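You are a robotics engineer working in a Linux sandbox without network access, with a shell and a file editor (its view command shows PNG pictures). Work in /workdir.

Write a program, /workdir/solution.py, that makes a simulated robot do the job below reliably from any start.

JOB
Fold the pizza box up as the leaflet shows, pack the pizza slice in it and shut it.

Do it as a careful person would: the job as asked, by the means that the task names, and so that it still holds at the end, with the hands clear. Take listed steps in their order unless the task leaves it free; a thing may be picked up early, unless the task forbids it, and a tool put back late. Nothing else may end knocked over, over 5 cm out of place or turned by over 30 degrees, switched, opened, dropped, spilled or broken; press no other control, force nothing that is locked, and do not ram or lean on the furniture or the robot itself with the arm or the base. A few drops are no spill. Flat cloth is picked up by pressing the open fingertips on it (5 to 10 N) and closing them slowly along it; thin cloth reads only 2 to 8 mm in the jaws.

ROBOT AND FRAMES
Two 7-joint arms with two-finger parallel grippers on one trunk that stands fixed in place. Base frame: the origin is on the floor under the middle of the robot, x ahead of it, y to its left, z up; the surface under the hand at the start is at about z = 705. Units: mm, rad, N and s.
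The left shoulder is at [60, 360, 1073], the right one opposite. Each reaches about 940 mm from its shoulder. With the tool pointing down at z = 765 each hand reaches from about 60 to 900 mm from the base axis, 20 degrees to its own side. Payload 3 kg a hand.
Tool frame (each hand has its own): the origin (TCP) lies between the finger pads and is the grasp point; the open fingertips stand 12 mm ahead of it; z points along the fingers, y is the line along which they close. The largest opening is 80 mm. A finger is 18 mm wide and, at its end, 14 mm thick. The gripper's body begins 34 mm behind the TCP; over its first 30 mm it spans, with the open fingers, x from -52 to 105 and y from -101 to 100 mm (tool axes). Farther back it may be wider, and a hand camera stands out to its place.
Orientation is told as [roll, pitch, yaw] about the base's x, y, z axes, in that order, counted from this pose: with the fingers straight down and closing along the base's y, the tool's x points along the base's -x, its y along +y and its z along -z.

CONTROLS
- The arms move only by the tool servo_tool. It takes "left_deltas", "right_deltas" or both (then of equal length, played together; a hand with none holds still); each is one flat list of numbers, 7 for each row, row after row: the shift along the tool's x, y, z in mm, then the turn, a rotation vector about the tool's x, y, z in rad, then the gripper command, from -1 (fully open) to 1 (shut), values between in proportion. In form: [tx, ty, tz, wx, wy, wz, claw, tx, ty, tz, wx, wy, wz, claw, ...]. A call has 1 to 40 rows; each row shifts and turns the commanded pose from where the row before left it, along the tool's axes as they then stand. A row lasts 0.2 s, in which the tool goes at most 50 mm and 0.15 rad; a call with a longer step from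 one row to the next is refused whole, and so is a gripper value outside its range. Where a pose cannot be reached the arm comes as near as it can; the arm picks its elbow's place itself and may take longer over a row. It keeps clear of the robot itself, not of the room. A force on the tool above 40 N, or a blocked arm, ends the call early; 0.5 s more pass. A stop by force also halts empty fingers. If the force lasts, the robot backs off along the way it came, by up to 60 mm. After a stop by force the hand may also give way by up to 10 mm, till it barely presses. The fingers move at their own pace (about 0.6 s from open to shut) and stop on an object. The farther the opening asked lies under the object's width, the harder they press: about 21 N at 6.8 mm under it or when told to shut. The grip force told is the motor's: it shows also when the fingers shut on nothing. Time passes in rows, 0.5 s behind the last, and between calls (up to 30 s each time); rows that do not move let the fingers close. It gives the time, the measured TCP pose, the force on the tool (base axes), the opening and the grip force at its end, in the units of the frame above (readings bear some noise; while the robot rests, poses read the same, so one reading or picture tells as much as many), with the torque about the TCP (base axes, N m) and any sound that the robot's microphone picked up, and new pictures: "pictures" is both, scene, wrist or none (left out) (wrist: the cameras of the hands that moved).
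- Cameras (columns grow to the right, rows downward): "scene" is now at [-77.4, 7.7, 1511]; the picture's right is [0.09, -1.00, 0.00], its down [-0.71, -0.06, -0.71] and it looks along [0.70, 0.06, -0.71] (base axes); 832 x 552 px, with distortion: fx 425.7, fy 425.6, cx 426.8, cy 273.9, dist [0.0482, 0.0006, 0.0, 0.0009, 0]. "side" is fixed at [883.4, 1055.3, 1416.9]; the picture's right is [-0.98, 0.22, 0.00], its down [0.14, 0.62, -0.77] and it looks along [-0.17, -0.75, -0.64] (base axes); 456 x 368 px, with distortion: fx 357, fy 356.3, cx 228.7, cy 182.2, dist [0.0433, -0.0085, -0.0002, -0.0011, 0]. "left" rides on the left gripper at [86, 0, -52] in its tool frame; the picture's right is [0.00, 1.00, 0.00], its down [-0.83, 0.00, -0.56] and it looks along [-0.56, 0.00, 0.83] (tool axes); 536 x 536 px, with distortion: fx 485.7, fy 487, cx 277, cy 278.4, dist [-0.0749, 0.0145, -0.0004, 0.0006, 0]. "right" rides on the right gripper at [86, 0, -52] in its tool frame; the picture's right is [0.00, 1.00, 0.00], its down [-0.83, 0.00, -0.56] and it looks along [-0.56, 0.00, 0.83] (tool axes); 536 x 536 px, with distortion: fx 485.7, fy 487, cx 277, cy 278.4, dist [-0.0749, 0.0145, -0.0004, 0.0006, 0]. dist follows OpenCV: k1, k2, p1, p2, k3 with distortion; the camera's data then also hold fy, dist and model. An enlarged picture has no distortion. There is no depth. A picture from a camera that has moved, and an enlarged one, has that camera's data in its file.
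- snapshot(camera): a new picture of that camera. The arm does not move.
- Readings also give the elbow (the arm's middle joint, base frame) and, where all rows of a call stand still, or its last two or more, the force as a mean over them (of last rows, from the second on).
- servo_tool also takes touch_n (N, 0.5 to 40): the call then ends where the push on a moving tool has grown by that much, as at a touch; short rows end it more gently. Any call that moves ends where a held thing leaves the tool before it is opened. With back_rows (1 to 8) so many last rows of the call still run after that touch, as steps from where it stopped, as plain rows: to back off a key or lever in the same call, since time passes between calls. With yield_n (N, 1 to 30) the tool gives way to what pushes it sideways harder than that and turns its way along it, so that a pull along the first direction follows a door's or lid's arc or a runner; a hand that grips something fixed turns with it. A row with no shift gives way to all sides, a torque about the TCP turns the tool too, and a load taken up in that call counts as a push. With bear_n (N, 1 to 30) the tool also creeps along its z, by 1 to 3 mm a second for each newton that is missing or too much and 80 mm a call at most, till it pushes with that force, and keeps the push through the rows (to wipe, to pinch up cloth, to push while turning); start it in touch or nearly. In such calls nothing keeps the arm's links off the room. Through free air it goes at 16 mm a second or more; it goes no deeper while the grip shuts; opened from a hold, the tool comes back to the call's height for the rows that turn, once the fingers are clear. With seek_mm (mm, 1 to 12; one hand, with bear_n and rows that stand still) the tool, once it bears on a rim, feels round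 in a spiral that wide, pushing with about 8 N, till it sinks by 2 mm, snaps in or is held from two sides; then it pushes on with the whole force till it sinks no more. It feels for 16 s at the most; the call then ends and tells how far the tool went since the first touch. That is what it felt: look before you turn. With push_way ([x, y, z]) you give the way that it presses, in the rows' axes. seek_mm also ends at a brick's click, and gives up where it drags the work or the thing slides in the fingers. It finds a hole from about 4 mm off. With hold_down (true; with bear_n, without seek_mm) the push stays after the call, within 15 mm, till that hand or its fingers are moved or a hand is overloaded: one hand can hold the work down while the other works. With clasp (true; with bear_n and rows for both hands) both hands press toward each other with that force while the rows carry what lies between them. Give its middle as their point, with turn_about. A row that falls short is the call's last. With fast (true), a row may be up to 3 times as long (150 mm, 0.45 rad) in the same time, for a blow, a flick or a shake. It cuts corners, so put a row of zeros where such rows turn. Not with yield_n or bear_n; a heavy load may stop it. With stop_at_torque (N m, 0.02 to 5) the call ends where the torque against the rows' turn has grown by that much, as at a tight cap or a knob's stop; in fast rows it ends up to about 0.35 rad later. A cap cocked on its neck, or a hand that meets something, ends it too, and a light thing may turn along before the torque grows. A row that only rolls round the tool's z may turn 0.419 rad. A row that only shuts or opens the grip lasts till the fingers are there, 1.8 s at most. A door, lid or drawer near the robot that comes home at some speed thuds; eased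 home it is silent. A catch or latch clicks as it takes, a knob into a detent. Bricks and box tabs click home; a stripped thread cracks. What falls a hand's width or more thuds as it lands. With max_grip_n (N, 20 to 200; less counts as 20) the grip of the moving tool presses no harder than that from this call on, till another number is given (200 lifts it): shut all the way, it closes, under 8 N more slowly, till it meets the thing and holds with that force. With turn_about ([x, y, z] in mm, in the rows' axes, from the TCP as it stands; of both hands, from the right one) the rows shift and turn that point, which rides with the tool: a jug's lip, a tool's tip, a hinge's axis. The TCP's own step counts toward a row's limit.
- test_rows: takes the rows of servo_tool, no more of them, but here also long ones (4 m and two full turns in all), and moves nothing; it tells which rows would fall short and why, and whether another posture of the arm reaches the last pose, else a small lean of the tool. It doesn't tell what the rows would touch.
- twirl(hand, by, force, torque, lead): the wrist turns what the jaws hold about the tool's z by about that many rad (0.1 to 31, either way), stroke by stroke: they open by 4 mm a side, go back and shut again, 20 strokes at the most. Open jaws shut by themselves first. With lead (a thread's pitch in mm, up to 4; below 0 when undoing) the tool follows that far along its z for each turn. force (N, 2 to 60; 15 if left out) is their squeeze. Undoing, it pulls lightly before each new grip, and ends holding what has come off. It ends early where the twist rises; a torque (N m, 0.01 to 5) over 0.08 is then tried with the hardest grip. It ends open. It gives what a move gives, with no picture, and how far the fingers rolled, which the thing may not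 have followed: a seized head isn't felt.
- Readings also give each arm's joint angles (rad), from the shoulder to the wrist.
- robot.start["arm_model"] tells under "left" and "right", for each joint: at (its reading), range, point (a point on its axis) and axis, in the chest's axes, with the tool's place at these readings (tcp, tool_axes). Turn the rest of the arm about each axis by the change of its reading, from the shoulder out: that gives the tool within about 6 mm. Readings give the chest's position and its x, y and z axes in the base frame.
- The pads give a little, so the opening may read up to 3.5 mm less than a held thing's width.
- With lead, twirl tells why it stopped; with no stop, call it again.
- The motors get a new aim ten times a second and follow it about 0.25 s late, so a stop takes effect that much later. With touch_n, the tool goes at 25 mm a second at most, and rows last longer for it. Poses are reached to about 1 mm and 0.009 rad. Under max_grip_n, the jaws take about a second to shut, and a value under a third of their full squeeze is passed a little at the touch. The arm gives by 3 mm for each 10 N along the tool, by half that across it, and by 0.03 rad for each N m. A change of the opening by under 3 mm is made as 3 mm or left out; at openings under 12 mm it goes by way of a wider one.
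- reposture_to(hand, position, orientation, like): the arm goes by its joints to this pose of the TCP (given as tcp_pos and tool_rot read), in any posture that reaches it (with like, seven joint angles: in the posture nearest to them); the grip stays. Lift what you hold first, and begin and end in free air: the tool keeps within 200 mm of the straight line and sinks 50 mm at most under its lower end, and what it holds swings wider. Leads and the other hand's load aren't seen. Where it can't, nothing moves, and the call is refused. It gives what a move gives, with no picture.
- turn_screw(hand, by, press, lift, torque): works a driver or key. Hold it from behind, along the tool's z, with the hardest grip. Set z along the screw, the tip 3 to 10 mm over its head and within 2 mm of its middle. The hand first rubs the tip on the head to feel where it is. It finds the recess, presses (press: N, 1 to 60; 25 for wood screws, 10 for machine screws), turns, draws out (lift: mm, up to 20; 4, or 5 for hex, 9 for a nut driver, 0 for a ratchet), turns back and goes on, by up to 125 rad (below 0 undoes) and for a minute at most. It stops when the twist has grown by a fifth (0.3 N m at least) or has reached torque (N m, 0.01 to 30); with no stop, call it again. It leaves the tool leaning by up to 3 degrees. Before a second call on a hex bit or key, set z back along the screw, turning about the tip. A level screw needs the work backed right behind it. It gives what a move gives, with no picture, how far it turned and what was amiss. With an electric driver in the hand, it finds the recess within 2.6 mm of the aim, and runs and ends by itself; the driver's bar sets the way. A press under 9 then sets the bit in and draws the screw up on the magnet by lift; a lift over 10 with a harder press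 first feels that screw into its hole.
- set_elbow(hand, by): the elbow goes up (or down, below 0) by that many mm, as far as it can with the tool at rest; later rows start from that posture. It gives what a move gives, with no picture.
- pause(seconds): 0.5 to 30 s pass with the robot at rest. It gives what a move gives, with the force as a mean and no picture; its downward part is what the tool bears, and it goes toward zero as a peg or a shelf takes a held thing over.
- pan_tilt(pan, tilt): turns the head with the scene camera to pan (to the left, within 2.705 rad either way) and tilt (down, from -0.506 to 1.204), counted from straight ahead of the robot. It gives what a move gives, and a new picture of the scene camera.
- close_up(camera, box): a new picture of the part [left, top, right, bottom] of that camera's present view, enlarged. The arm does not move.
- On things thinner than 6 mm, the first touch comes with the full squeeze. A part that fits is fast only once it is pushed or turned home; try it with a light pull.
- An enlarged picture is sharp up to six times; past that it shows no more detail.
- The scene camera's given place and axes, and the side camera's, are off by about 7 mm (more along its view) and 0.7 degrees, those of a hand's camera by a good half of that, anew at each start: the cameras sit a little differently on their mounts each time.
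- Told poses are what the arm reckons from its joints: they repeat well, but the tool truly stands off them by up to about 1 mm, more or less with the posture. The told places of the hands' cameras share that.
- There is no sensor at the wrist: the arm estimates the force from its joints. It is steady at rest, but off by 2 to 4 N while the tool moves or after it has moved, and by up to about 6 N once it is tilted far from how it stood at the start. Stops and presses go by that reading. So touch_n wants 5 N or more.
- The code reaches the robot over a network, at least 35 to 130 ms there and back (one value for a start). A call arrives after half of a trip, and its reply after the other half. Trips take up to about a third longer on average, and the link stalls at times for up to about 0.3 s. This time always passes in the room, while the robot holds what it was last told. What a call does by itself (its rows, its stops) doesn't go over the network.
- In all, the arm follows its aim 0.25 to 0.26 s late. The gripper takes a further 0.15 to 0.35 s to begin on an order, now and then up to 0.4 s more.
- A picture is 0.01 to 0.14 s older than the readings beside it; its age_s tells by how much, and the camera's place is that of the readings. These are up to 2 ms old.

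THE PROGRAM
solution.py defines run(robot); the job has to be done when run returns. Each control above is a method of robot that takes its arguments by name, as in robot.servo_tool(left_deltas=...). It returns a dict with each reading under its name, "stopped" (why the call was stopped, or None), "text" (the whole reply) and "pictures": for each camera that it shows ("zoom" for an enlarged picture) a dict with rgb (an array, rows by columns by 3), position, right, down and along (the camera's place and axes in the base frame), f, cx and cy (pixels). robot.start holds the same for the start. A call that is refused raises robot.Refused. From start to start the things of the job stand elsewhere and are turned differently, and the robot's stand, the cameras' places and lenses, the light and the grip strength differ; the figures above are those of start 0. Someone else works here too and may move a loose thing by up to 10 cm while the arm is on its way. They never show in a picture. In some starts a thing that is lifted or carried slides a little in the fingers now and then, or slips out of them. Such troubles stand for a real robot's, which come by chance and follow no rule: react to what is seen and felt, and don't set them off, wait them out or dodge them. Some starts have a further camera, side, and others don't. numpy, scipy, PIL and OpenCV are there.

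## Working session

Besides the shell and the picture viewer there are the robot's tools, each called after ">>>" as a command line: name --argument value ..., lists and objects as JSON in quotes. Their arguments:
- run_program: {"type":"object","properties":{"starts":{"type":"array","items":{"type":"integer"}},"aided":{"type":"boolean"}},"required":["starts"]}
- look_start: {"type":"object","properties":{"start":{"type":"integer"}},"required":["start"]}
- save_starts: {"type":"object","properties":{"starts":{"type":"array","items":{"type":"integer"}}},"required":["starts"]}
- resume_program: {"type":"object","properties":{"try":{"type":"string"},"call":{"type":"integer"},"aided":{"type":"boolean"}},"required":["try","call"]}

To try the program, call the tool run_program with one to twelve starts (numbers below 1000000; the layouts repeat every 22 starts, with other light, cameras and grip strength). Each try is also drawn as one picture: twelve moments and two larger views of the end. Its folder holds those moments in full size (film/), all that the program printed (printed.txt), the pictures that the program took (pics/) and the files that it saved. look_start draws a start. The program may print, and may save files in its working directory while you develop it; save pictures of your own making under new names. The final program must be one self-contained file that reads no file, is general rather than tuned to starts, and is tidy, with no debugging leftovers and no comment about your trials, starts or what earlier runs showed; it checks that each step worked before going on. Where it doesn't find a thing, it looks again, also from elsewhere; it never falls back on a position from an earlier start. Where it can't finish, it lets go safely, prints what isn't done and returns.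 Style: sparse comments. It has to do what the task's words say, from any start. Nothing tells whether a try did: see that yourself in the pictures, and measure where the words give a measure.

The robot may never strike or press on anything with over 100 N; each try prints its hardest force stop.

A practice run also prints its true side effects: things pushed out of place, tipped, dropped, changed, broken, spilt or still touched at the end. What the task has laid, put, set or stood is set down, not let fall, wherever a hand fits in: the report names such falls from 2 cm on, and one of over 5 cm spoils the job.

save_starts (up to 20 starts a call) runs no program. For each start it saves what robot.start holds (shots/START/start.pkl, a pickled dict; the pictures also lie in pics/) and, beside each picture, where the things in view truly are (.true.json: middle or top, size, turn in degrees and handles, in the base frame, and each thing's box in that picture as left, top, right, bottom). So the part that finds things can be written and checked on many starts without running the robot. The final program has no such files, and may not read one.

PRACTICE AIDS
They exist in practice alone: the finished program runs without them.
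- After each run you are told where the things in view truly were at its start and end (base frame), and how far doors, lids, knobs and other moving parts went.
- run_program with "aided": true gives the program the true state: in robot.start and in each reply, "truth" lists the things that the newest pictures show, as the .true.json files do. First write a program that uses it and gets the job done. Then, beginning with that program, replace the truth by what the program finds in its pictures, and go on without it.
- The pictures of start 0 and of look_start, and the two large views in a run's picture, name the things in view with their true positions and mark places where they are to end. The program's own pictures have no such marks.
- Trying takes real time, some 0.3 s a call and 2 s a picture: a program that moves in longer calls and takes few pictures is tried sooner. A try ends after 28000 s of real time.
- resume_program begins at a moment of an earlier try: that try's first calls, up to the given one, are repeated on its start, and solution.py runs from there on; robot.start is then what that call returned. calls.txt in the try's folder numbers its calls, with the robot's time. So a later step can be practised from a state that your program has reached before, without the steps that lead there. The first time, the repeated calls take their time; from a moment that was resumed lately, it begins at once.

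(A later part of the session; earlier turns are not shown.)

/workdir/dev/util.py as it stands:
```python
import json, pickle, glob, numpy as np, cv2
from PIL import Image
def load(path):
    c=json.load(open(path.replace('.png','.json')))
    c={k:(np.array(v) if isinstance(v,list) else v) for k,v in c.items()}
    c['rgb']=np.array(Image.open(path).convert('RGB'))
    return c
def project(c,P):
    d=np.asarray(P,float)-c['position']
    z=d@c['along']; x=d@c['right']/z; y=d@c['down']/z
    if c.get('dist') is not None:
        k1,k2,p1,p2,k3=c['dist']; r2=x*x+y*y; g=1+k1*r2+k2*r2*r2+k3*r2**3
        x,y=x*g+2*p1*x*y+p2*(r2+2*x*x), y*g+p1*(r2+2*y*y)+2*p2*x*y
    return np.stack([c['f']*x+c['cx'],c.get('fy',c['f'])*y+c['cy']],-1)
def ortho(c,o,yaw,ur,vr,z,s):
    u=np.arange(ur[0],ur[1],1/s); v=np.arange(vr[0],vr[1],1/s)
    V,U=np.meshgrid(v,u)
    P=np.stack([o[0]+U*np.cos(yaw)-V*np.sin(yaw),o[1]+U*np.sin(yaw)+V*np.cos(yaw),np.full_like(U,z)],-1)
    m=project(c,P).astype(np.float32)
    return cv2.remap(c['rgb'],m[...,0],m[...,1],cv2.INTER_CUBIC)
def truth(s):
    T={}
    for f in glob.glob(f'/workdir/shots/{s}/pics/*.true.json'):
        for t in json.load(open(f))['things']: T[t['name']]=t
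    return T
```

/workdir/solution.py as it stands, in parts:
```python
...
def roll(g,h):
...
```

View /tmp/c.png

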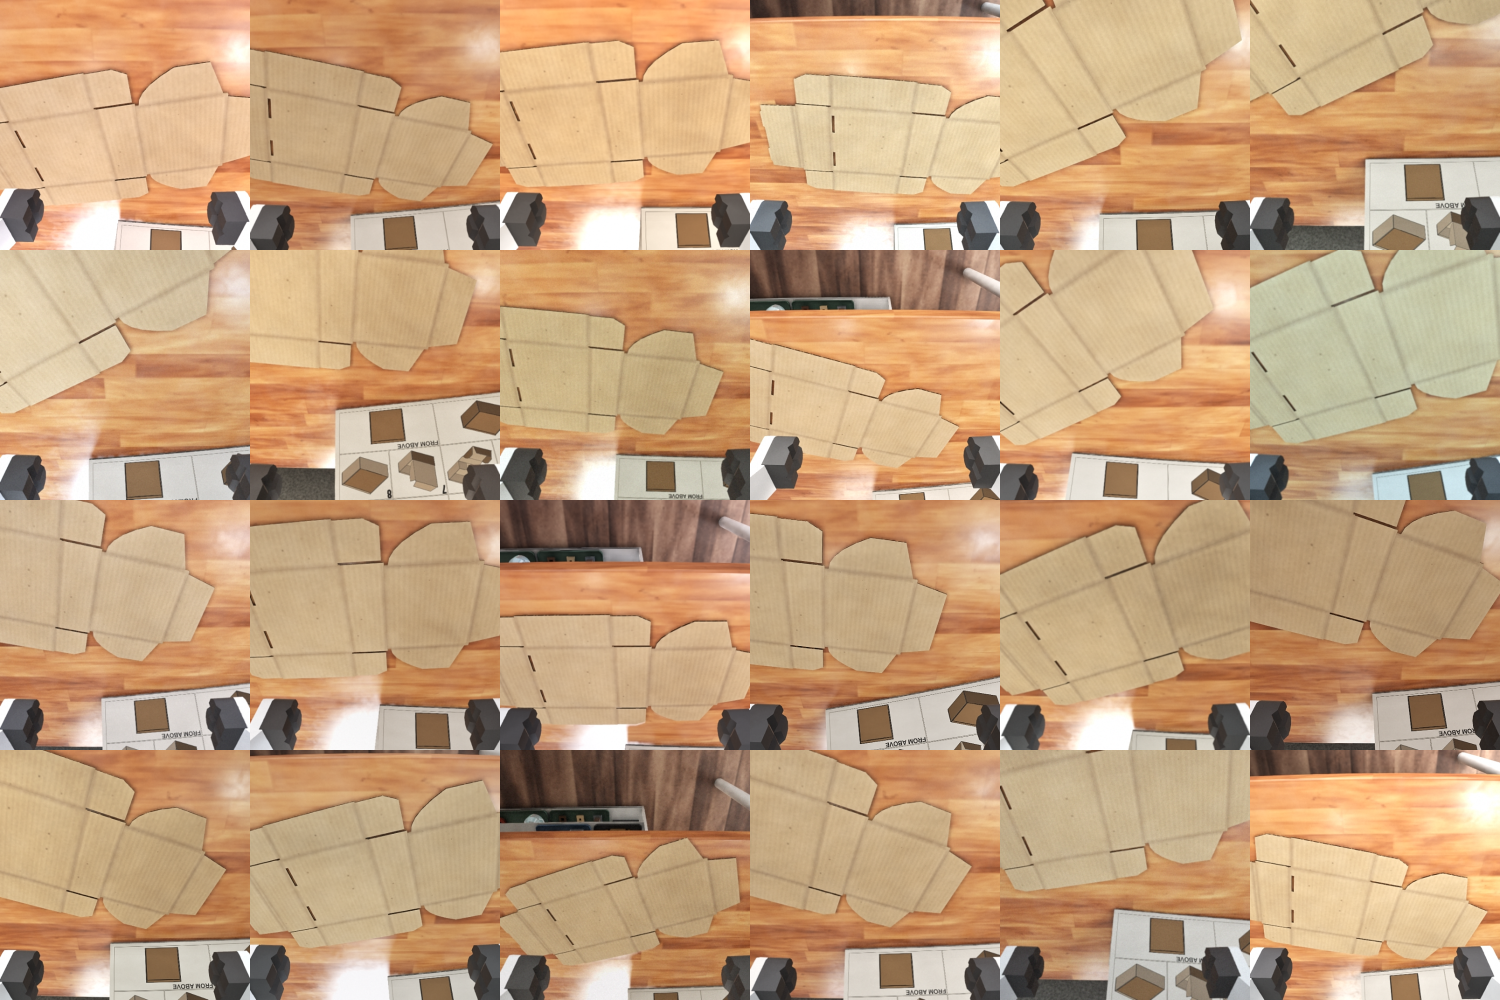

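```bash
cd /workdir; python3 - <<'E'
import sys; sys.path.insert(0,'dev')
from util import *
for s in range(22):
    T=truth(s); T2=truth(s+22) if s+22<40 else {}
    T={**T2,**T}; b=T['pizza box']; l=T.get('pizza box leaflet'); p=T['pizza plate']
    oth=[(n,t) for n,t in T.items() if 'pizza' not in n and 'centre' in t and t['centre'][2]>705 and t['centre'][1]>-520 and t['centre'][0]<950 and t['centre'][1]<800]
    print(s,np.int_(b['centre']),int(b['yaw']),'plate',np.int_(p['centre']),'leaf',l and (np.int_(l['centre']),np.int_(l['size']),int(l['yaw'])),[(n[:10],*map(int,t['centre'][:2])) for n,t in oth][:3])
d=pickle.load(open('shots/5/start.pkl','rb')); print(d['chest position'], d['arm_model']['left']['point'][:2], d['arm_model']['left']['range'])
print({tuple(np.round(pickle.load(open(f'shots/{s}/start.pkl','rb'))['chest position'])) for s in range(40)})
E
```

```text
0 [685 222 706] 1 plate [ 687 -125  714] leaf None []
1 [662 131 706] -8 plate [ 674 -165  714] leaf None []
2 [626 179 706] 21 plate [ 677 -182  714] leaf None []
3 [635 185 706] -18 plate [ 637 -128  714] leaf None [('coffee mil', 790, -487)]
4 [615  35 706] -19 plate [ 610 -286  714] leaf (array([941, 365, 838]), array([420, 193, 265]), -88) []
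5 [637 255 706] 14 plate [635 -77 714] leaf None []
6 [727 214 706] 19 plate [ 756 -137  714] leaf None []
7 [654 172 706] -20 plate [ 669 -188  714] leaf None [('coffee mil', 790, -470), ('coffee pad', 900, -375)]
8 [630 131 706] 10 plate [ 590 -232  714] leaf None []
9 [669 197 706] -13 plate [ 670 -186  714] leaf None []
10 [609 229 706] 5 plate [573 -84 714] leaf None [('coffee mil', 740, -437), ('coffee mil', 740, -370), ('coffee mil', 718, -370)]
11 [656 188 706] -5 plate [ 669 -177  714] leaf None [('coffee mil', 790, -470), ('coffee mil', 768, -470), ('coffee pad', 900, -375)]
12 [601 223 706] 26 plate [565 -74 714] leaf None []
13 [589  66 706] 26 plate [ 588 -276  714] leaf None []
14 [577 104 706] 28 plate [ 604 -220  714] leaf None []
15 [619 116 706] -6 plate [ 614 -231  714] leaf None []
16 [679 191 706] -6 plate [ 656 -136  714] leaf None [('coffee mil', 768, -420), ('coffee mil', 790, -420)]
17 [729 169 706] -17 plate [ 774 -117  714] leaf None [('coffee mil', 868, -420), ('coffee mil', 890, -420), ('coffee mil', 890, -487)]
18 [705 139 706] 30 plate [ 712 -224  714] leaf None []
19 [677 107 706] 20 plate [ 629 -217  714] leaf None []
20 [629  32 706] -13 plate [ 643 -280  714] leaf None []
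21 [705 131 706] 3 plate [ 722 -178  714] leaf None []
[0.1, 0.0, 1073.1] [[60.0, 360.0, 0.0], [60.0, 360.0, 0.0]] [[-2.86234, 2.86234], [-1.72788, 1.72788], [-2.86234, 2.86234], [0.10472, 3.03687], [-2.86234, 2.86234], [-0.57596, 3.12414], [-3.64774, 2.07694]]
{(np.float64(-0.0), np.float64(0.0), np.float64(1073.0))}
```

```bash
mkdir -p /workdir/src; cd /workdir
cat > src/a_model.py <<'E'
"""Fold the pizza box as the leaflet shows, pack the slice in it and shut it.

Box frame: origin under the middle of the bottom, u across the box (away from the robot),
v toward the lid, z up from the table. Lengths in mm, angles in degrees.
"""
import cv2
import numpy as np
from scipy.ndimage import map_coordinates
from scipy.optimize import least_squares
from scipy.spatial.transform import Rotation

TABLE = 705.0
HANDS = ('left', 'right')
SHOULDER = {'left': np.array([60.0, 360.0]), 'right': np.array([60.0, -360.0])}
DOWN = np.diag([-1.0, 1.0, -1.0])
V, Z = np.eye(3)[1:]


class Trouble(Exception):
    """A step did not come out as it should."""


def vec(*x):
    return np.array(x, float)


def sin(a):
    return np.sin(np.radians(a))


def cos(a):
    return np.cos(np.radians(a))


def turn(*w):
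    return Rotation.from_rotvec(w, degrees=True).as_matrix()


def ori(yaw, lean_u=0, lean_v=0):
    """Fingers down and turned by yaw, then the wrist leaned toward +u and +v."""
    return turn(-lean_v, lean_u, 0) @ turn(0, 0, yaw) @ DOWN


def frame(pose):
    """Axes and origin of a thing that lies on the table at (x, y, yaw)."""
    return turn(0, 0, pose[2]), vec(pose[0], pose[1], TABLE)


# ---------------------------------------------------------------- the blank

def both_halves(half):
    return half + [(-u, v) for u, v in half[::-1]]


def blank_panels():
    """name: (parent, point on the crease, way from the crease to the free edge, outline)"""
    panels = {
        'base': (None, None, None, both_halves([(76.5, -74.1), (76.5, 74.1)])),
        'front': ('base', (0, -74.1), (0, -1), both_halves([(76.5, -133), (76.5, -74.1)])),
        'top': ('front', (0, -133), (0, -1), both_halves([(72, -140), (72, -133)])),
        'inner': ('top', (0, -140), (0, -1), both_halves(
            [(22.5, -197.5), (24.5, -200), (54, -200), (56, -197.5), (69, -197.5), (72, -140)])),
        'back': ('base', (0, 74.1), (0, 1), both_halves([(76.5, 74.1), (76.5, 133)])),
        'lid': ('back', (0, 133), (0, 1), both_halves([(72, 133), (72, 271)])),
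        'flap': ('lid', (0, 271), (0, 1), both_halves([(67, 271), (56, 320.5)]))}
    side = [(76.5, -70.7), (135.8, -70.7), (135.8, 70.7), (76.5, 70.7)]
    ear = [(79, 70.7), (134, 70.7), (134, 111), (124.5, 130.3), (79, 130.3)]
    wing = [(72, 139), (80, 141), (89, 147), (99, 158), (110, 175), (120, 194), (120, 245), (72, 264)]
    for name, k in (('near', -1), ('far', 1)):
        panels[name] = ('base', (k * 76.5, 0), (k, 0), [(k * u, v) for u, v in side])
        panels[name + '_wing'] = ('lid', (k * 72, 202), (k, 0), [(k * u, v) for u, v in wing])
        for end, j in (('_front', -1), ('_back', 1)):
            panels[name + end] = (name, (k * 106, j * 70.7), (0, j), [(k * u, j * v) for u, v in ear])
    return panels


PANELS = blank_panels()


def placed(name, folds):
    """Rotation and shift that take a panel from the flat blank to its folded place."""
    parent, hinge, way, _ = PANELS[name]
    if parent is None:
        return np.eye(3), np.zeros(3)
    R, t = placed(parent, folds)
    hinge = vec(*hinge, 1.5)
    Q = turn(*np.cross(vec(*way, 0), Z) * folds.get(name, 0))
    return R @ Q, t + R @ (hinge - Q @ hinge)

E
cat > src/b_vision.py <<'E'

# ---------------------------------------------------------------- seeing

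class View:
    """A wrist picture without distortion; mount is the camera's offset from its told place."""

    def __init__(self, picture, hand, mount=np.zeros(6)):
        f, fy = picture['f'], picture.get('fy', picture['f'])
        self.K = np.array([[f, 0, picture['cx']], [0, fy, picture['cy']], [0, 0, 1.0]])
        self.rgb = cv2.undistort(np.ascontiguousarray(picture['rgb']), self.K,
                                 np.array(picture.get('dist', np.zeros(5)), float)).astype(np.float32)
        self.axes = np.array([picture[k] for k in ('right', 'down', 'along')], float).T
        self.place = np.array(picture['position'], float)
        self.hand, self.mount = hand, mount
        soft = np.log(cv2.GaussianBlur(self.rgb, (0, 0), 0.8) + 8)
        self.red = soft[..., 0] - soft[..., 1]
        rows, cols = self.red.shape
        self.free = np.zeros((rows, cols), np.uint8)
        self.free[6:-6, 6:-6] = 1
        self.free[int(0.77 * rows):, :int(0.21 * cols)] = 0
        self.free[int(0.77 * rows):, int(0.82 * cols):] = 0

    def eye(self):
        return self.place + self.axes @ self.mount[:3]

    def project(self, points):
        d = (points - self.eye()) @ (self.axes @ turn(*self.mount[3:])) @ self.K.T
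        return d[..., :2] / np.maximum(d[..., 2:], 1)

    def sees(self, px):
        return sample(self.free, px, 0) > 0

    def plan(self, xs, ys, z):
        """The picture laid on the plane at height z, rows along x, and which cells it shows."""
        X, Y = np.meshgrid(xs, ys, indexing='ij')
        px = self.project(np.stack([X, Y, np.full(X.shape, z)], -1)).astype(np.float32)
        return cv2.remap(self.rgb, px[..., 0], px[..., 1], cv2.INTER_LINEAR), self.sees(px)


def sample(image, px, order=1):
    return map_coordinates(image, [px[..., 1], px[..., 0]], order=order, mode='nearest')


def on_table(pose, points):
    B, o = frame(pose)
    return points @ B.T + o


def outline(view, pose, folds, only=PANELS):
    """Points of the box's silhouette in the box frame, each with a way along and out of its edge."""
    B, o = frame(pose)
    eye = B.T @ (view.eye() - o)
    mask = np.zeros(view.red.shape, np.uint8)
    found = []
    for name, (_, _, _, corners) in PANELS.items():
        R, t = placed(name, folds)
        face = 3.0 * ((eye - t) @ R[:, 2] > 1.5)
        corners = np.array([R @ vec(*c, face) + t for c in corners])
        cv2.fillPoly(mask, [np.int32(np.clip(view.project(on_table(pose, corners)), -5e3, 5e3))], 1)
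        if name not in only:
            continue
        for a, b in zip(corners, np.roll(corners, -1, 0)):
            length = np.linalg.norm(b - a)
            along = (b - a) / length
            out = np.cross(along, R[:, 2])
            out *= np.sign(out @ (a - corners.mean(0)))
            found += [(a + along * s, along, out) for s in np.arange(3.5, length - 3, 5)]
    edge = np.array(found)
    px, normal = edge_pixels(view, pose, edge)
    return edge[(sample(mask, px + 4 * normal, 0) == 0) & (sample(mask, px + 8 * normal, 0) == 0)]


def edge_pixels(view, pose, edge):
    px, along, out = (view.project(on_table(pose, edge[:, 0] + d)) for d in (0, edge[:, 1], edge[:, 2]))
    normal = (along - px)[:, ::-1] * (1, -1)
    normal /= np.linalg.norm(normal, axis=1)[:, None] + 1e-9
    return px, normal * np.sign(((out - px) * normal).sum(1))[:, None]


def step_at(view, px, normal, width=2.0):
    """How clearly card inside meets the redder wood outside, from 0 to 1."""
    inside, outside = (sample(view.red, px + s * normal) for s in (-width, width))
    return np.clip((outside - inside) / 0.15, -0.5, 1) * ((inside > -0.08) & (inside < 0.42))


def agreement(view, pose, edge):
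    """The share of the visible silhouette that the picture bears out."""
    px, normal = edge_pixels(view, pose, edge)
    seen = view.sees(px)
    return (step_at(view, px, normal)[seen] > 0.35).sum() / max(seen.sum(), 40)


def matches(view, pose, edge, reach):
    px, normal = edge_pixels(view, pose, edge)
    s = np.arange(-reach - 2, reach + 2.1, 0.5)
    line = sample(view.red, px[:, None] + s[:, None] * normal[:, None])
    inside, s = line[:, :-8], s[4:-4]
    rise = (line[:, 7:-1] - line[:, 1:-7]) * ((inside > -0.08) & (inside < 0.42))
    best = (np.minimum(rise, 0.3) + 0.05 * rise - 0.03 * (s / reach) ** 2).argmax(1)
    weight = np.clip(rise, 0, None) ** 2 * (np.abs(s - s[best][:, None]) < 1.6)
    hit = px + normal * ((weight @ s) / (weight.sum(1) + 1e-9))[:, None]
    good = view.sees(px) & (rise[np.arange(len(px)), best] > 0.04)
    return edge[good, 0], hit[good], normal[good]


def fit(views, pose, folds, only=PANELS, mounts=None):
    """Refine the box's pose on its silhouette; with mounts, the cameras' offsets as well."""
    x = np.r_[pose, np.concatenate([mounts[h] for h in HANDS]) if mounts else []]

    def adopt(x):
        if mounts:
            mounts.update(zip(HANDS, x[3:].reshape(2, 6)))
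            for view in views:
                view.mount = mounts[view.hand]

    def misfit(x):
        adopt(x)
        gaps = np.concatenate([((view.project(on_table(x, p)) - hit) * n).sum(1)
                               for view, (p, hit, n) in zip(views, pairs)])
        gaps = np.sign(gaps) * np.sqrt(np.log1p((gaps / soft) ** 2)) * soft
        prior = x[3:] / np.tile([2, 2, 2, 0.25, 0.25, 0.25], 2) if mounts else []
        return np.r_[gaps, (x[:3] - pose) * 0.02, prior]

    for reach, soft in ((14, 4), (9, 2), (5, 1), (3, 0.7)):
        pairs = [matches(view, x, outline(view, x, folds, only), reach) for view in views]
        x = least_squares(misfit, x, x_scale='jac', max_nfev=15).x
        adopt(x)
    return x[:3], min(agreement(view, x, outline(view, x, folds, only)) for view in views)


def search(view, pose, folds, only=PANELS, span=130, twist=35):
    """The best of the poses within span and twist of a guess, refined."""
    steps = np.arange(-span, span + 1, 6.0)
    shifts = np.stack(np.meshgrid(steps, steps, [0.0]), -1).reshape(-1, 1, 3)
    red = cv2.GaussianBlur(np.clip(view.red, 0, 0.6), (0, 0), 2.5)
    tops = []
    for yaw in pose[2] + np.arange(-twist, twist + 1, 2.5):
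        guess = vec(pose[0], pose[1], yaw)
        edge = outline(view, guess, folds, only)[::2]
        a, b = (view.project(on_table(guess, edge[:, 0] + s * edge[:, 2]) + shifts) for s in (-5, 5))
        inside, outside = sample(red, a, 0), sample(red, b, 0)
        score = (np.clip(outside - inside, -0.08, 0.15) * (inside > 0.03) * view.sees(a)).sum(1)
        tops.append((score.max(), guess + shifts[score.argmax(), 0]))
    tops.sort(key=lambda top: -top[0])
    return max((fit([view], guess, folds, only) for _, guess in tops[:2]), key=lambda found: found[1])

E
cat > dev/tv1.py <<'E'
import sys,time; sys.path.insert(0,'/workdir/dev')
from util import truth,pickle
exec(open('/workdir/src/a_model.py').read()+open('/workdir/src/b_vision.py').read())
for s in range(int(sys.argv[1]),int(sys.argv[2])):
    d=pickle.load(open(f'/workdir/shots/{s}/start.pkl','rb')); b=truth(s)['pizza box']; t=time.time()
    v=View(d['pictures']['left'],'left'); p,q=search(v,vec(655,150,5),{},span=150)
    print(s,np.round(p-vec(*b['centre'][:2],b['yaw']),1),round(q,2),round(time.time()-t,1),end=' | ' if s%3<2 else '\n')
E
python3 dev/tv1.py 0 40
```

```text
0 [ 5.3 -1.5 -0.2] 0.93 1.3 | 1 [-10.1  -3.6   0.3] 0.89 1.4 | 2 [-2.3  2.2 -0.9] 0.79 1.1
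3 [ 7.6 -1.   0.6] 0.61 1.0 | 4 [ 2.9 -1.7  0.6] 0.98 0.9 | 5 [-3.6 -2.1 -0.6] 0.8 1.3
6 [2.7 2.2 0.7] 0.79 1.3 | 7 [-4.5  0.7  0.1] 0.83 1.5 | 8 [-1.9  0.5 -0.2] 0.72 1.4
9 [1.7 2.7 0.3] 0.84 1.2 | 10 [-2.1 -1.5  0.5] 0.63 1.3 | 11 [ 5.1 -1.  -0. ] 0.89 1.5
12 [ 1.5  1.3 -0.5] 0.81 1.2 | 13 [ 1.2 -2.7  0.3] 0.83 0.9 | 14 [ 1.   5.1 -0.6] 0.92 1.2
15 [ 4.2 -1.   0. ] 0.61 1.0 | 16 [-4.2  5.2 -0.3] 0.9 1.2 | 17 [-7.6 -2.3  0.2] 0.83 1.3
18 [ 7.8 -2.7 -0.4] 0.62 1.0 | 19 [ 1.9  1.6 -0.9] 0.67 1.0 | 20 [ 1.1 -3.1  0.5] 0.98 1.0
21 [4.2 3.7 0.5] 0.79 0.9 | 22 [ 2.5  0.4 -0.4] 0.49 1.5 | 23 [4.5 5.  0.8] 0.46 1.2
24 [ 6.5 -0.9  0.1] 0.91 1.3 | 25 [ 1.7 -2.6  0.6] 0.58 1.0 | 26 [ 0.3 -1.2 -0.1] 0.91 1.3
27 [-4.6 -1.1 -0.5] 0.81 1.3 | 28 [1.6 6.5 0.1] 0.74 1.4 | 29 [5.5 2.  0.7] 0.78 0.9
30 [ 3.6 -3.  -0.4] 0.94 0.9 | 31 [-0.3 -6.   1. ] 0.93 1.4 | 32 [ 2.3 -6.4  0.3] 0.95 1.3
33 [-0.8 -3.3 -0.3] 0.47 1.4 | 34 [ 5.5 -2.3 -0.7] 0.82 1.3 | 35 [ 4.4  3.2 -0.4] 0.72 0.9
36 [-1.5  1.  -1.1] 0.88 1.0 | 37 [-4.3 -0.8 -0.4] 0.91 1.5 | 38 [-1.   2.4 -0.1] 0.99 1.4
39 [ 4.2  1.3 -0.8] 0.62 1.5 | 
```

```bash
cd /workdir; ls; ls dev src; cat src/a_model.py; cat src/b_vision.py
```

```text
__pycache__
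dev
pics
runs
shots
solution.py
src
start0
dev:
blank.png
boxm.py
crop.py
e1.py
e10.py
e11.py
e12.py
e13.py
e14.py
e15.py
e16.py
e17.py
e18.py
e19.py
e2.py
e3.py
e4.py
e5.py
e6.py
e7.py
e8.py
e9.py
grip.png
kin.py
leaf.png
lib.py
mk
mock.py
ortho.png
ortho_raw.png
ov0.png
ov1.png
piv.py
steps.py
steps_ok043.py
summ.py
tv1.py
util.py

src:
a_model.py
b_vision.py
"""Fold the pizza box as the leaflet shows, pack the slice in it and shut it.

Box frame: origin under the middle of the bottom, u across the box (away from the robot),
v toward the lid, z up from the table. Lengths in mm, angles in degrees.
"""
import cv2
import numpy as np
from scipy.ndimage import map_coordinates
from scipy.optimize import least_squares
from scipy.spatial.transform import Rotation

TABLE = 705.0
HANDS = ('left', 'right')
SHOULDER = {'left': np.array([60.0, 360.0]), 'right': np.array([60.0, -360.0])}
DOWN = np.diag([-1.0, 1.0, -1.0])
V, Z = np.eye(3)[1:]


class Trouble(Exception):
    """A step did not come out as it should."""


def vec(*x):
    return np.array(x, float)


def sin(a):
    return np.sin(np.radians(a))


def cos(a):
    return np.cos(np.radians(a))


def turn(*w):
    return Rotation.from_rotvec(w, degrees=True).as_matrix()


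def ori(yaw, lean_u=0, lean_v=0):
    """Fingers down and turned by yaw, then the wrist leaned toward +u and +v."""
    return turn(-lean_v, lean_u, 0) @ turn(0, 0, yaw) @ DOWN


def frame(pose):
    """Axes and origin of a thing that lies on the table at (x, y, yaw)."""
    return turn(0, 0, pose[2]), vec(pose[0], pose[1], TABLE)


# ---------------------------------------------------------------- the blank

def both_halves(half):
    return half + [(-u, v) for u, v in half[::-1]]


def blank_panels():
    """name: (parent, point on the crease, way from the crease to the free edge, outline)"""
    panels = {
        'base': (None, None, None, both_halves([(76.5, -74.1), (76.5, 74.1)])),
        'front': ('base', (0, -74.1), (0, -1), both_halves([(76.5, -133), (76.5, -74.1)])),
        'top': ('front', (0, -133), (0, -1), both_halves([(72, -140), (72, -133)])),
        'inner': ('top', (0, -140), (0, -1), both_halves(
            [(22.5, -197.5), (24.5, -200), (54, -200), (56, -197.5), (69, -197.5), (72, -140)])),
        'back': ('base', (0, 74.1), (0, 1), both_halves([(76.5, 74.1), (76.5, 133)])),
        'lid': ('back', (0, 133), (0, 1), both_halves([(72, 133), (72, 271)])),
        'flap': ('lid', (0, 271), (0, 1), both_halves([(67, 271), (56, 320.5)]))}
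    side = [(76.5, -70.7), (135.8, -70.7), (135.8, 70.7), (76.5, 70.7)]
    ear = [(79, 70.7), (134, 70.7), (134, 111), (124.5, 130.3), (79, 130.3)]
    wing = [(72, 139), (80, 141), (89, 147), (99, 158), (110, 175), (120, 194), (120, 245), (72, 264)]
    for name, k in (('near', -1), ('far', 1)):
        panels[name] = ('base', (k * 76.5, 0), (k, 0), [(k * u, v) for u, v in side])
        panels[name + '_wing'] = ('lid', (k * 72, 202), (k, 0), [(k * u, v) for u, v in wing])
        for end, j in (('_front', -1), ('_back', 1)):
            panels[name + end] = (name, (k * 106, j * 70.7), (0, j), [(k * u, j * v) for u, v in ear])
    return panels


PANELS = blank_panels()


def placed(name, folds):
    """Rotation and shift that take a panel from the flat blank to its folded place."""
    parent, hinge, way, _ = PANELS[name]
    if parent is None:
        return np.eye(3), np.zeros(3)
    R, t = placed(parent, folds)
    hinge = vec(*hinge, 1.5)
    Q = turn(*np.cross(vec(*way, 0), Z) * folds.get(name, 0))
    return R @ Q, t + R @ (hinge - Q @ hinge)


# ---------------------------------------------------------------- seeing

class View:
    """A wrist picture without distortion; mount is the camera's offset from its told place."""

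    def __init__(self, picture, hand, mount=np.zeros(6)):
        f, fy = picture['f'], picture.get('fy', picture['f'])
        self.K = np.array([[f, 0, picture['cx']], [0, fy, picture['cy']], [0, 0, 1.0]])
        self.rgb = cv2.undistort(np.ascontiguousarray(picture['rgb']), self.K,
                                 np.array(picture.get('dist', np.zeros(5)), float)).astype(np.float32)
        self.axes = np.array([picture[k] for k in ('right', 'down', 'along')], float).T
        self.place = np.array(picture['position'], float)
        self.hand, self.mount = hand, mount
        soft = np.log(cv2.GaussianBlur(self.rgb, (0, 0), 0.8) + 8)
        self.red = soft[..., 0] - soft[..., 1]
        rows, cols = self.red.shape
        self.free = np.zeros((rows, cols), np.uint8)
        self.free[6:-6, 6:-6] = 1
        self.free[int(0.77 * rows):, :int(0.21 * cols)] = 0
        self.free[int(0.77 * rows):, int(0.82 * cols):] = 0

    def eye(self):
        return self.place + self.axes @ self.mount[:3]

    def project(self, points):
        d = (points - self.eye()) @ (self.axes @ turn(*self.mount[3:])) @ self.K.T
        return d[..., :2] / np.maximum(d[..., 2:], 1)

    def sees(self, px):
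        return sample(self.free, px, 0) > 0

    def plan(self, xs, ys, z):
        """The picture laid on the plane at height z, rows along x, and which cells it shows."""
        X, Y = np.meshgrid(xs, ys, indexing='ij')
        px = self.project(np.stack([X, Y, np.full(X.shape, z)], -1)).astype(np.float32)
        return cv2.remap(self.rgb, px[..., 0], px[..., 1], cv2.INTER_LINEAR), self.sees(px)


def sample(image, px, order=1):
    return map_coordinates(image, [px[..., 1], px[..., 0]], order=order, mode='nearest')


def on_table(pose, points):
    B, o = frame(pose)
    return points @ B.T + o


def outline(view, pose, folds, only=PANELS):
    """Points of the box's silhouette in the box frame, each with a way along and out of its edge."""
    B, o = frame(pose)
    eye = B.T @ (view.eye() - o)
    mask = np.zeros(view.red.shape, np.uint8)
    found = []
    for name, (_, _, _, corners) in PANELS.items():
        R, t = placed(name, folds)
        face = 3.0 * ((eye - t) @ R[:, 2] > 1.5)
        corners = np.array([R @ vec(*c, face) + t for c in corners])
        cv2.fillPoly(mask, [np.int32(np.clip(view.project(on_table(pose, corners)), -5e3, 5e3))], 1)
        if name not in only:
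            continue
        for a, b in zip(corners, np.roll(corners, -1, 0)):
            length = np.linalg.norm(b - a)
            along = (b - a) / length
            out = np.cross(along, R[:, 2])
            out *= np.sign(out @ (a - corners.mean(0)))
            found += [(a + along * s, along, out) for s in np.arange(3.5, length - 3, 5)]
    edge = np.array(found)
    px, normal = edge_pixels(view, pose, edge)
    return edge[(sample(mask, px + 4 * normal, 0) == 0) & (sample(mask, px + 8 * normal, 0) == 0)]


def edge_pixels(view, pose, edge):
    px, along, out = (view.project(on_table(pose, edge[:, 0] + d)) for d in (0, edge[:, 1], edge[:, 2]))
    normal = (along - px)[:, ::-1] * (1, -1)
    normal /= np.linalg.norm(normal, axis=1)[:, None] + 1e-9
    return px, normal * np.sign(((out - px) * normal).sum(1))[:, None]


def step_at(view, px, normal, width=2.0):
    """How clearly card inside meets the redder wood outside, from 0 to 1."""
    inside, outside = (sample(view.red, px + s * normal) for s in (-width, width))
    return np.clip((outside - inside) / 0.15, -0.5, 1) * ((inside > -0.08) & (inside < 0.42))


def agreement(view, pose, edge):
    """The share of the visible silhouette that the picture bears out."""
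    px, normal = edge_pixels(view, pose, edge)
    seen = view.sees(px)
    return (step_at(view, px, normal)[seen] > 0.35).sum() / max(seen.sum(), 40)


def matches(view, pose, edge, reach):
    px, normal = edge_pixels(view, pose, edge)
    s = np.arange(-reach - 2, reach + 2.1, 0.5)
    line = sample(view.red, px[:, None] + s[:, None] * normal[:, None])
    inside, s = line[:, :-8], s[4:-4]
    rise = (line[:, 7:-1] - line[:, 1:-7]) * ((inside > -0.08) & (inside < 0.42))
    best = (np.minimum(rise, 0.3) + 0.05 * rise - 0.03 * (s / reach) ** 2).argmax(1)
    weight = np.clip(rise, 0, None) ** 2 * (np.abs(s - s[best][:, None]) < 1.6)
    hit = px + normal * ((weight @ s) / (weight.sum(1) + 1e-9))[:, None]
    good = view.sees(px) & (rise[np.arange(len(px)), best] > 0.04)
    return edge[good, 0], hit[good], normal[good]


def fit(views, pose, folds, only=PANELS, mounts=None):
    """Refine the box's pose on its silhouette; with mounts, the cameras' offsets as well."""
    x = np.r_[pose, np.concatenate([mounts[h] for h in HANDS]) if mounts else []]

    def adopt(x):
        if mounts:
            mounts.update(zip(HANDS, x[3:].reshape(2, 6)))
            for view in views:
                view.mount = mounts[view.hand]

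    def misfit(x):
        adopt(x)
        gaps = np.concatenate([((view.project(on_table(x, p)) - hit) * n).sum(1)
                               for view, (p, hit, n) in zip(views, pairs)])
        gaps = np.sign(gaps) * np.sqrt(np.log1p((gaps / soft) ** 2)) * soft
        prior = x[3:] / np.tile([2, 2, 2, 0.25, 0.25, 0.25], 2) if mounts else []
        return np.r_[gaps, (x[:3] - pose) * 0.02, prior]

    for reach, soft in ((14, 4), (9, 2), (5, 1), (3, 0.7)):
        pairs = [matches(view, x, outline(view, x, folds, only), reach) for view in views]
        x = least_squares(misfit, x, x_scale='jac', max_nfev=15).x
        adopt(x)
    return x[:3], min(agreement(view, x, outline(view, x, folds, only)) for view in views)


def search(view, pose, folds, only=PANELS, span=130, twist=35):
    """The best of the poses within span and twist of a guess, refined."""
    steps = np.arange(-span, span + 1, 6.0)
    shifts = np.stack(np.meshgrid(steps, steps, [0.0]), -1).reshape(-1, 1, 3)
    red = cv2.GaussianBlur(np.clip(view.red, 0, 0.6), (0, 0), 2.5)
    tops = []
    for yaw in pose[2] + np.arange(-twist, twist + 1, 2.5):
        guess = vec(pose[0], pose[1], yaw)
        edge = outline(view, guess, folds, only)[::2]
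        a, b = (view.project(on_table(guess, edge[:, 0] + s * edge[:, 2]) + shifts) for s in (-5, 5))
        inside, outside = sample(red, a, 0), sample(red, b, 0)
        score = (np.clip(outside - inside, -0.08, 0.15) * (inside > 0.03) * view.sees(a)).sum(1)
        tops.append((score.max(), guess + shifts[score.argmax(), 0]))
    tops.sort(key=lambda top: -top[0])
    return max((fit([view], guess, folds, only) for _, guess in tops[:2]), key=lambda found: found[1])
```

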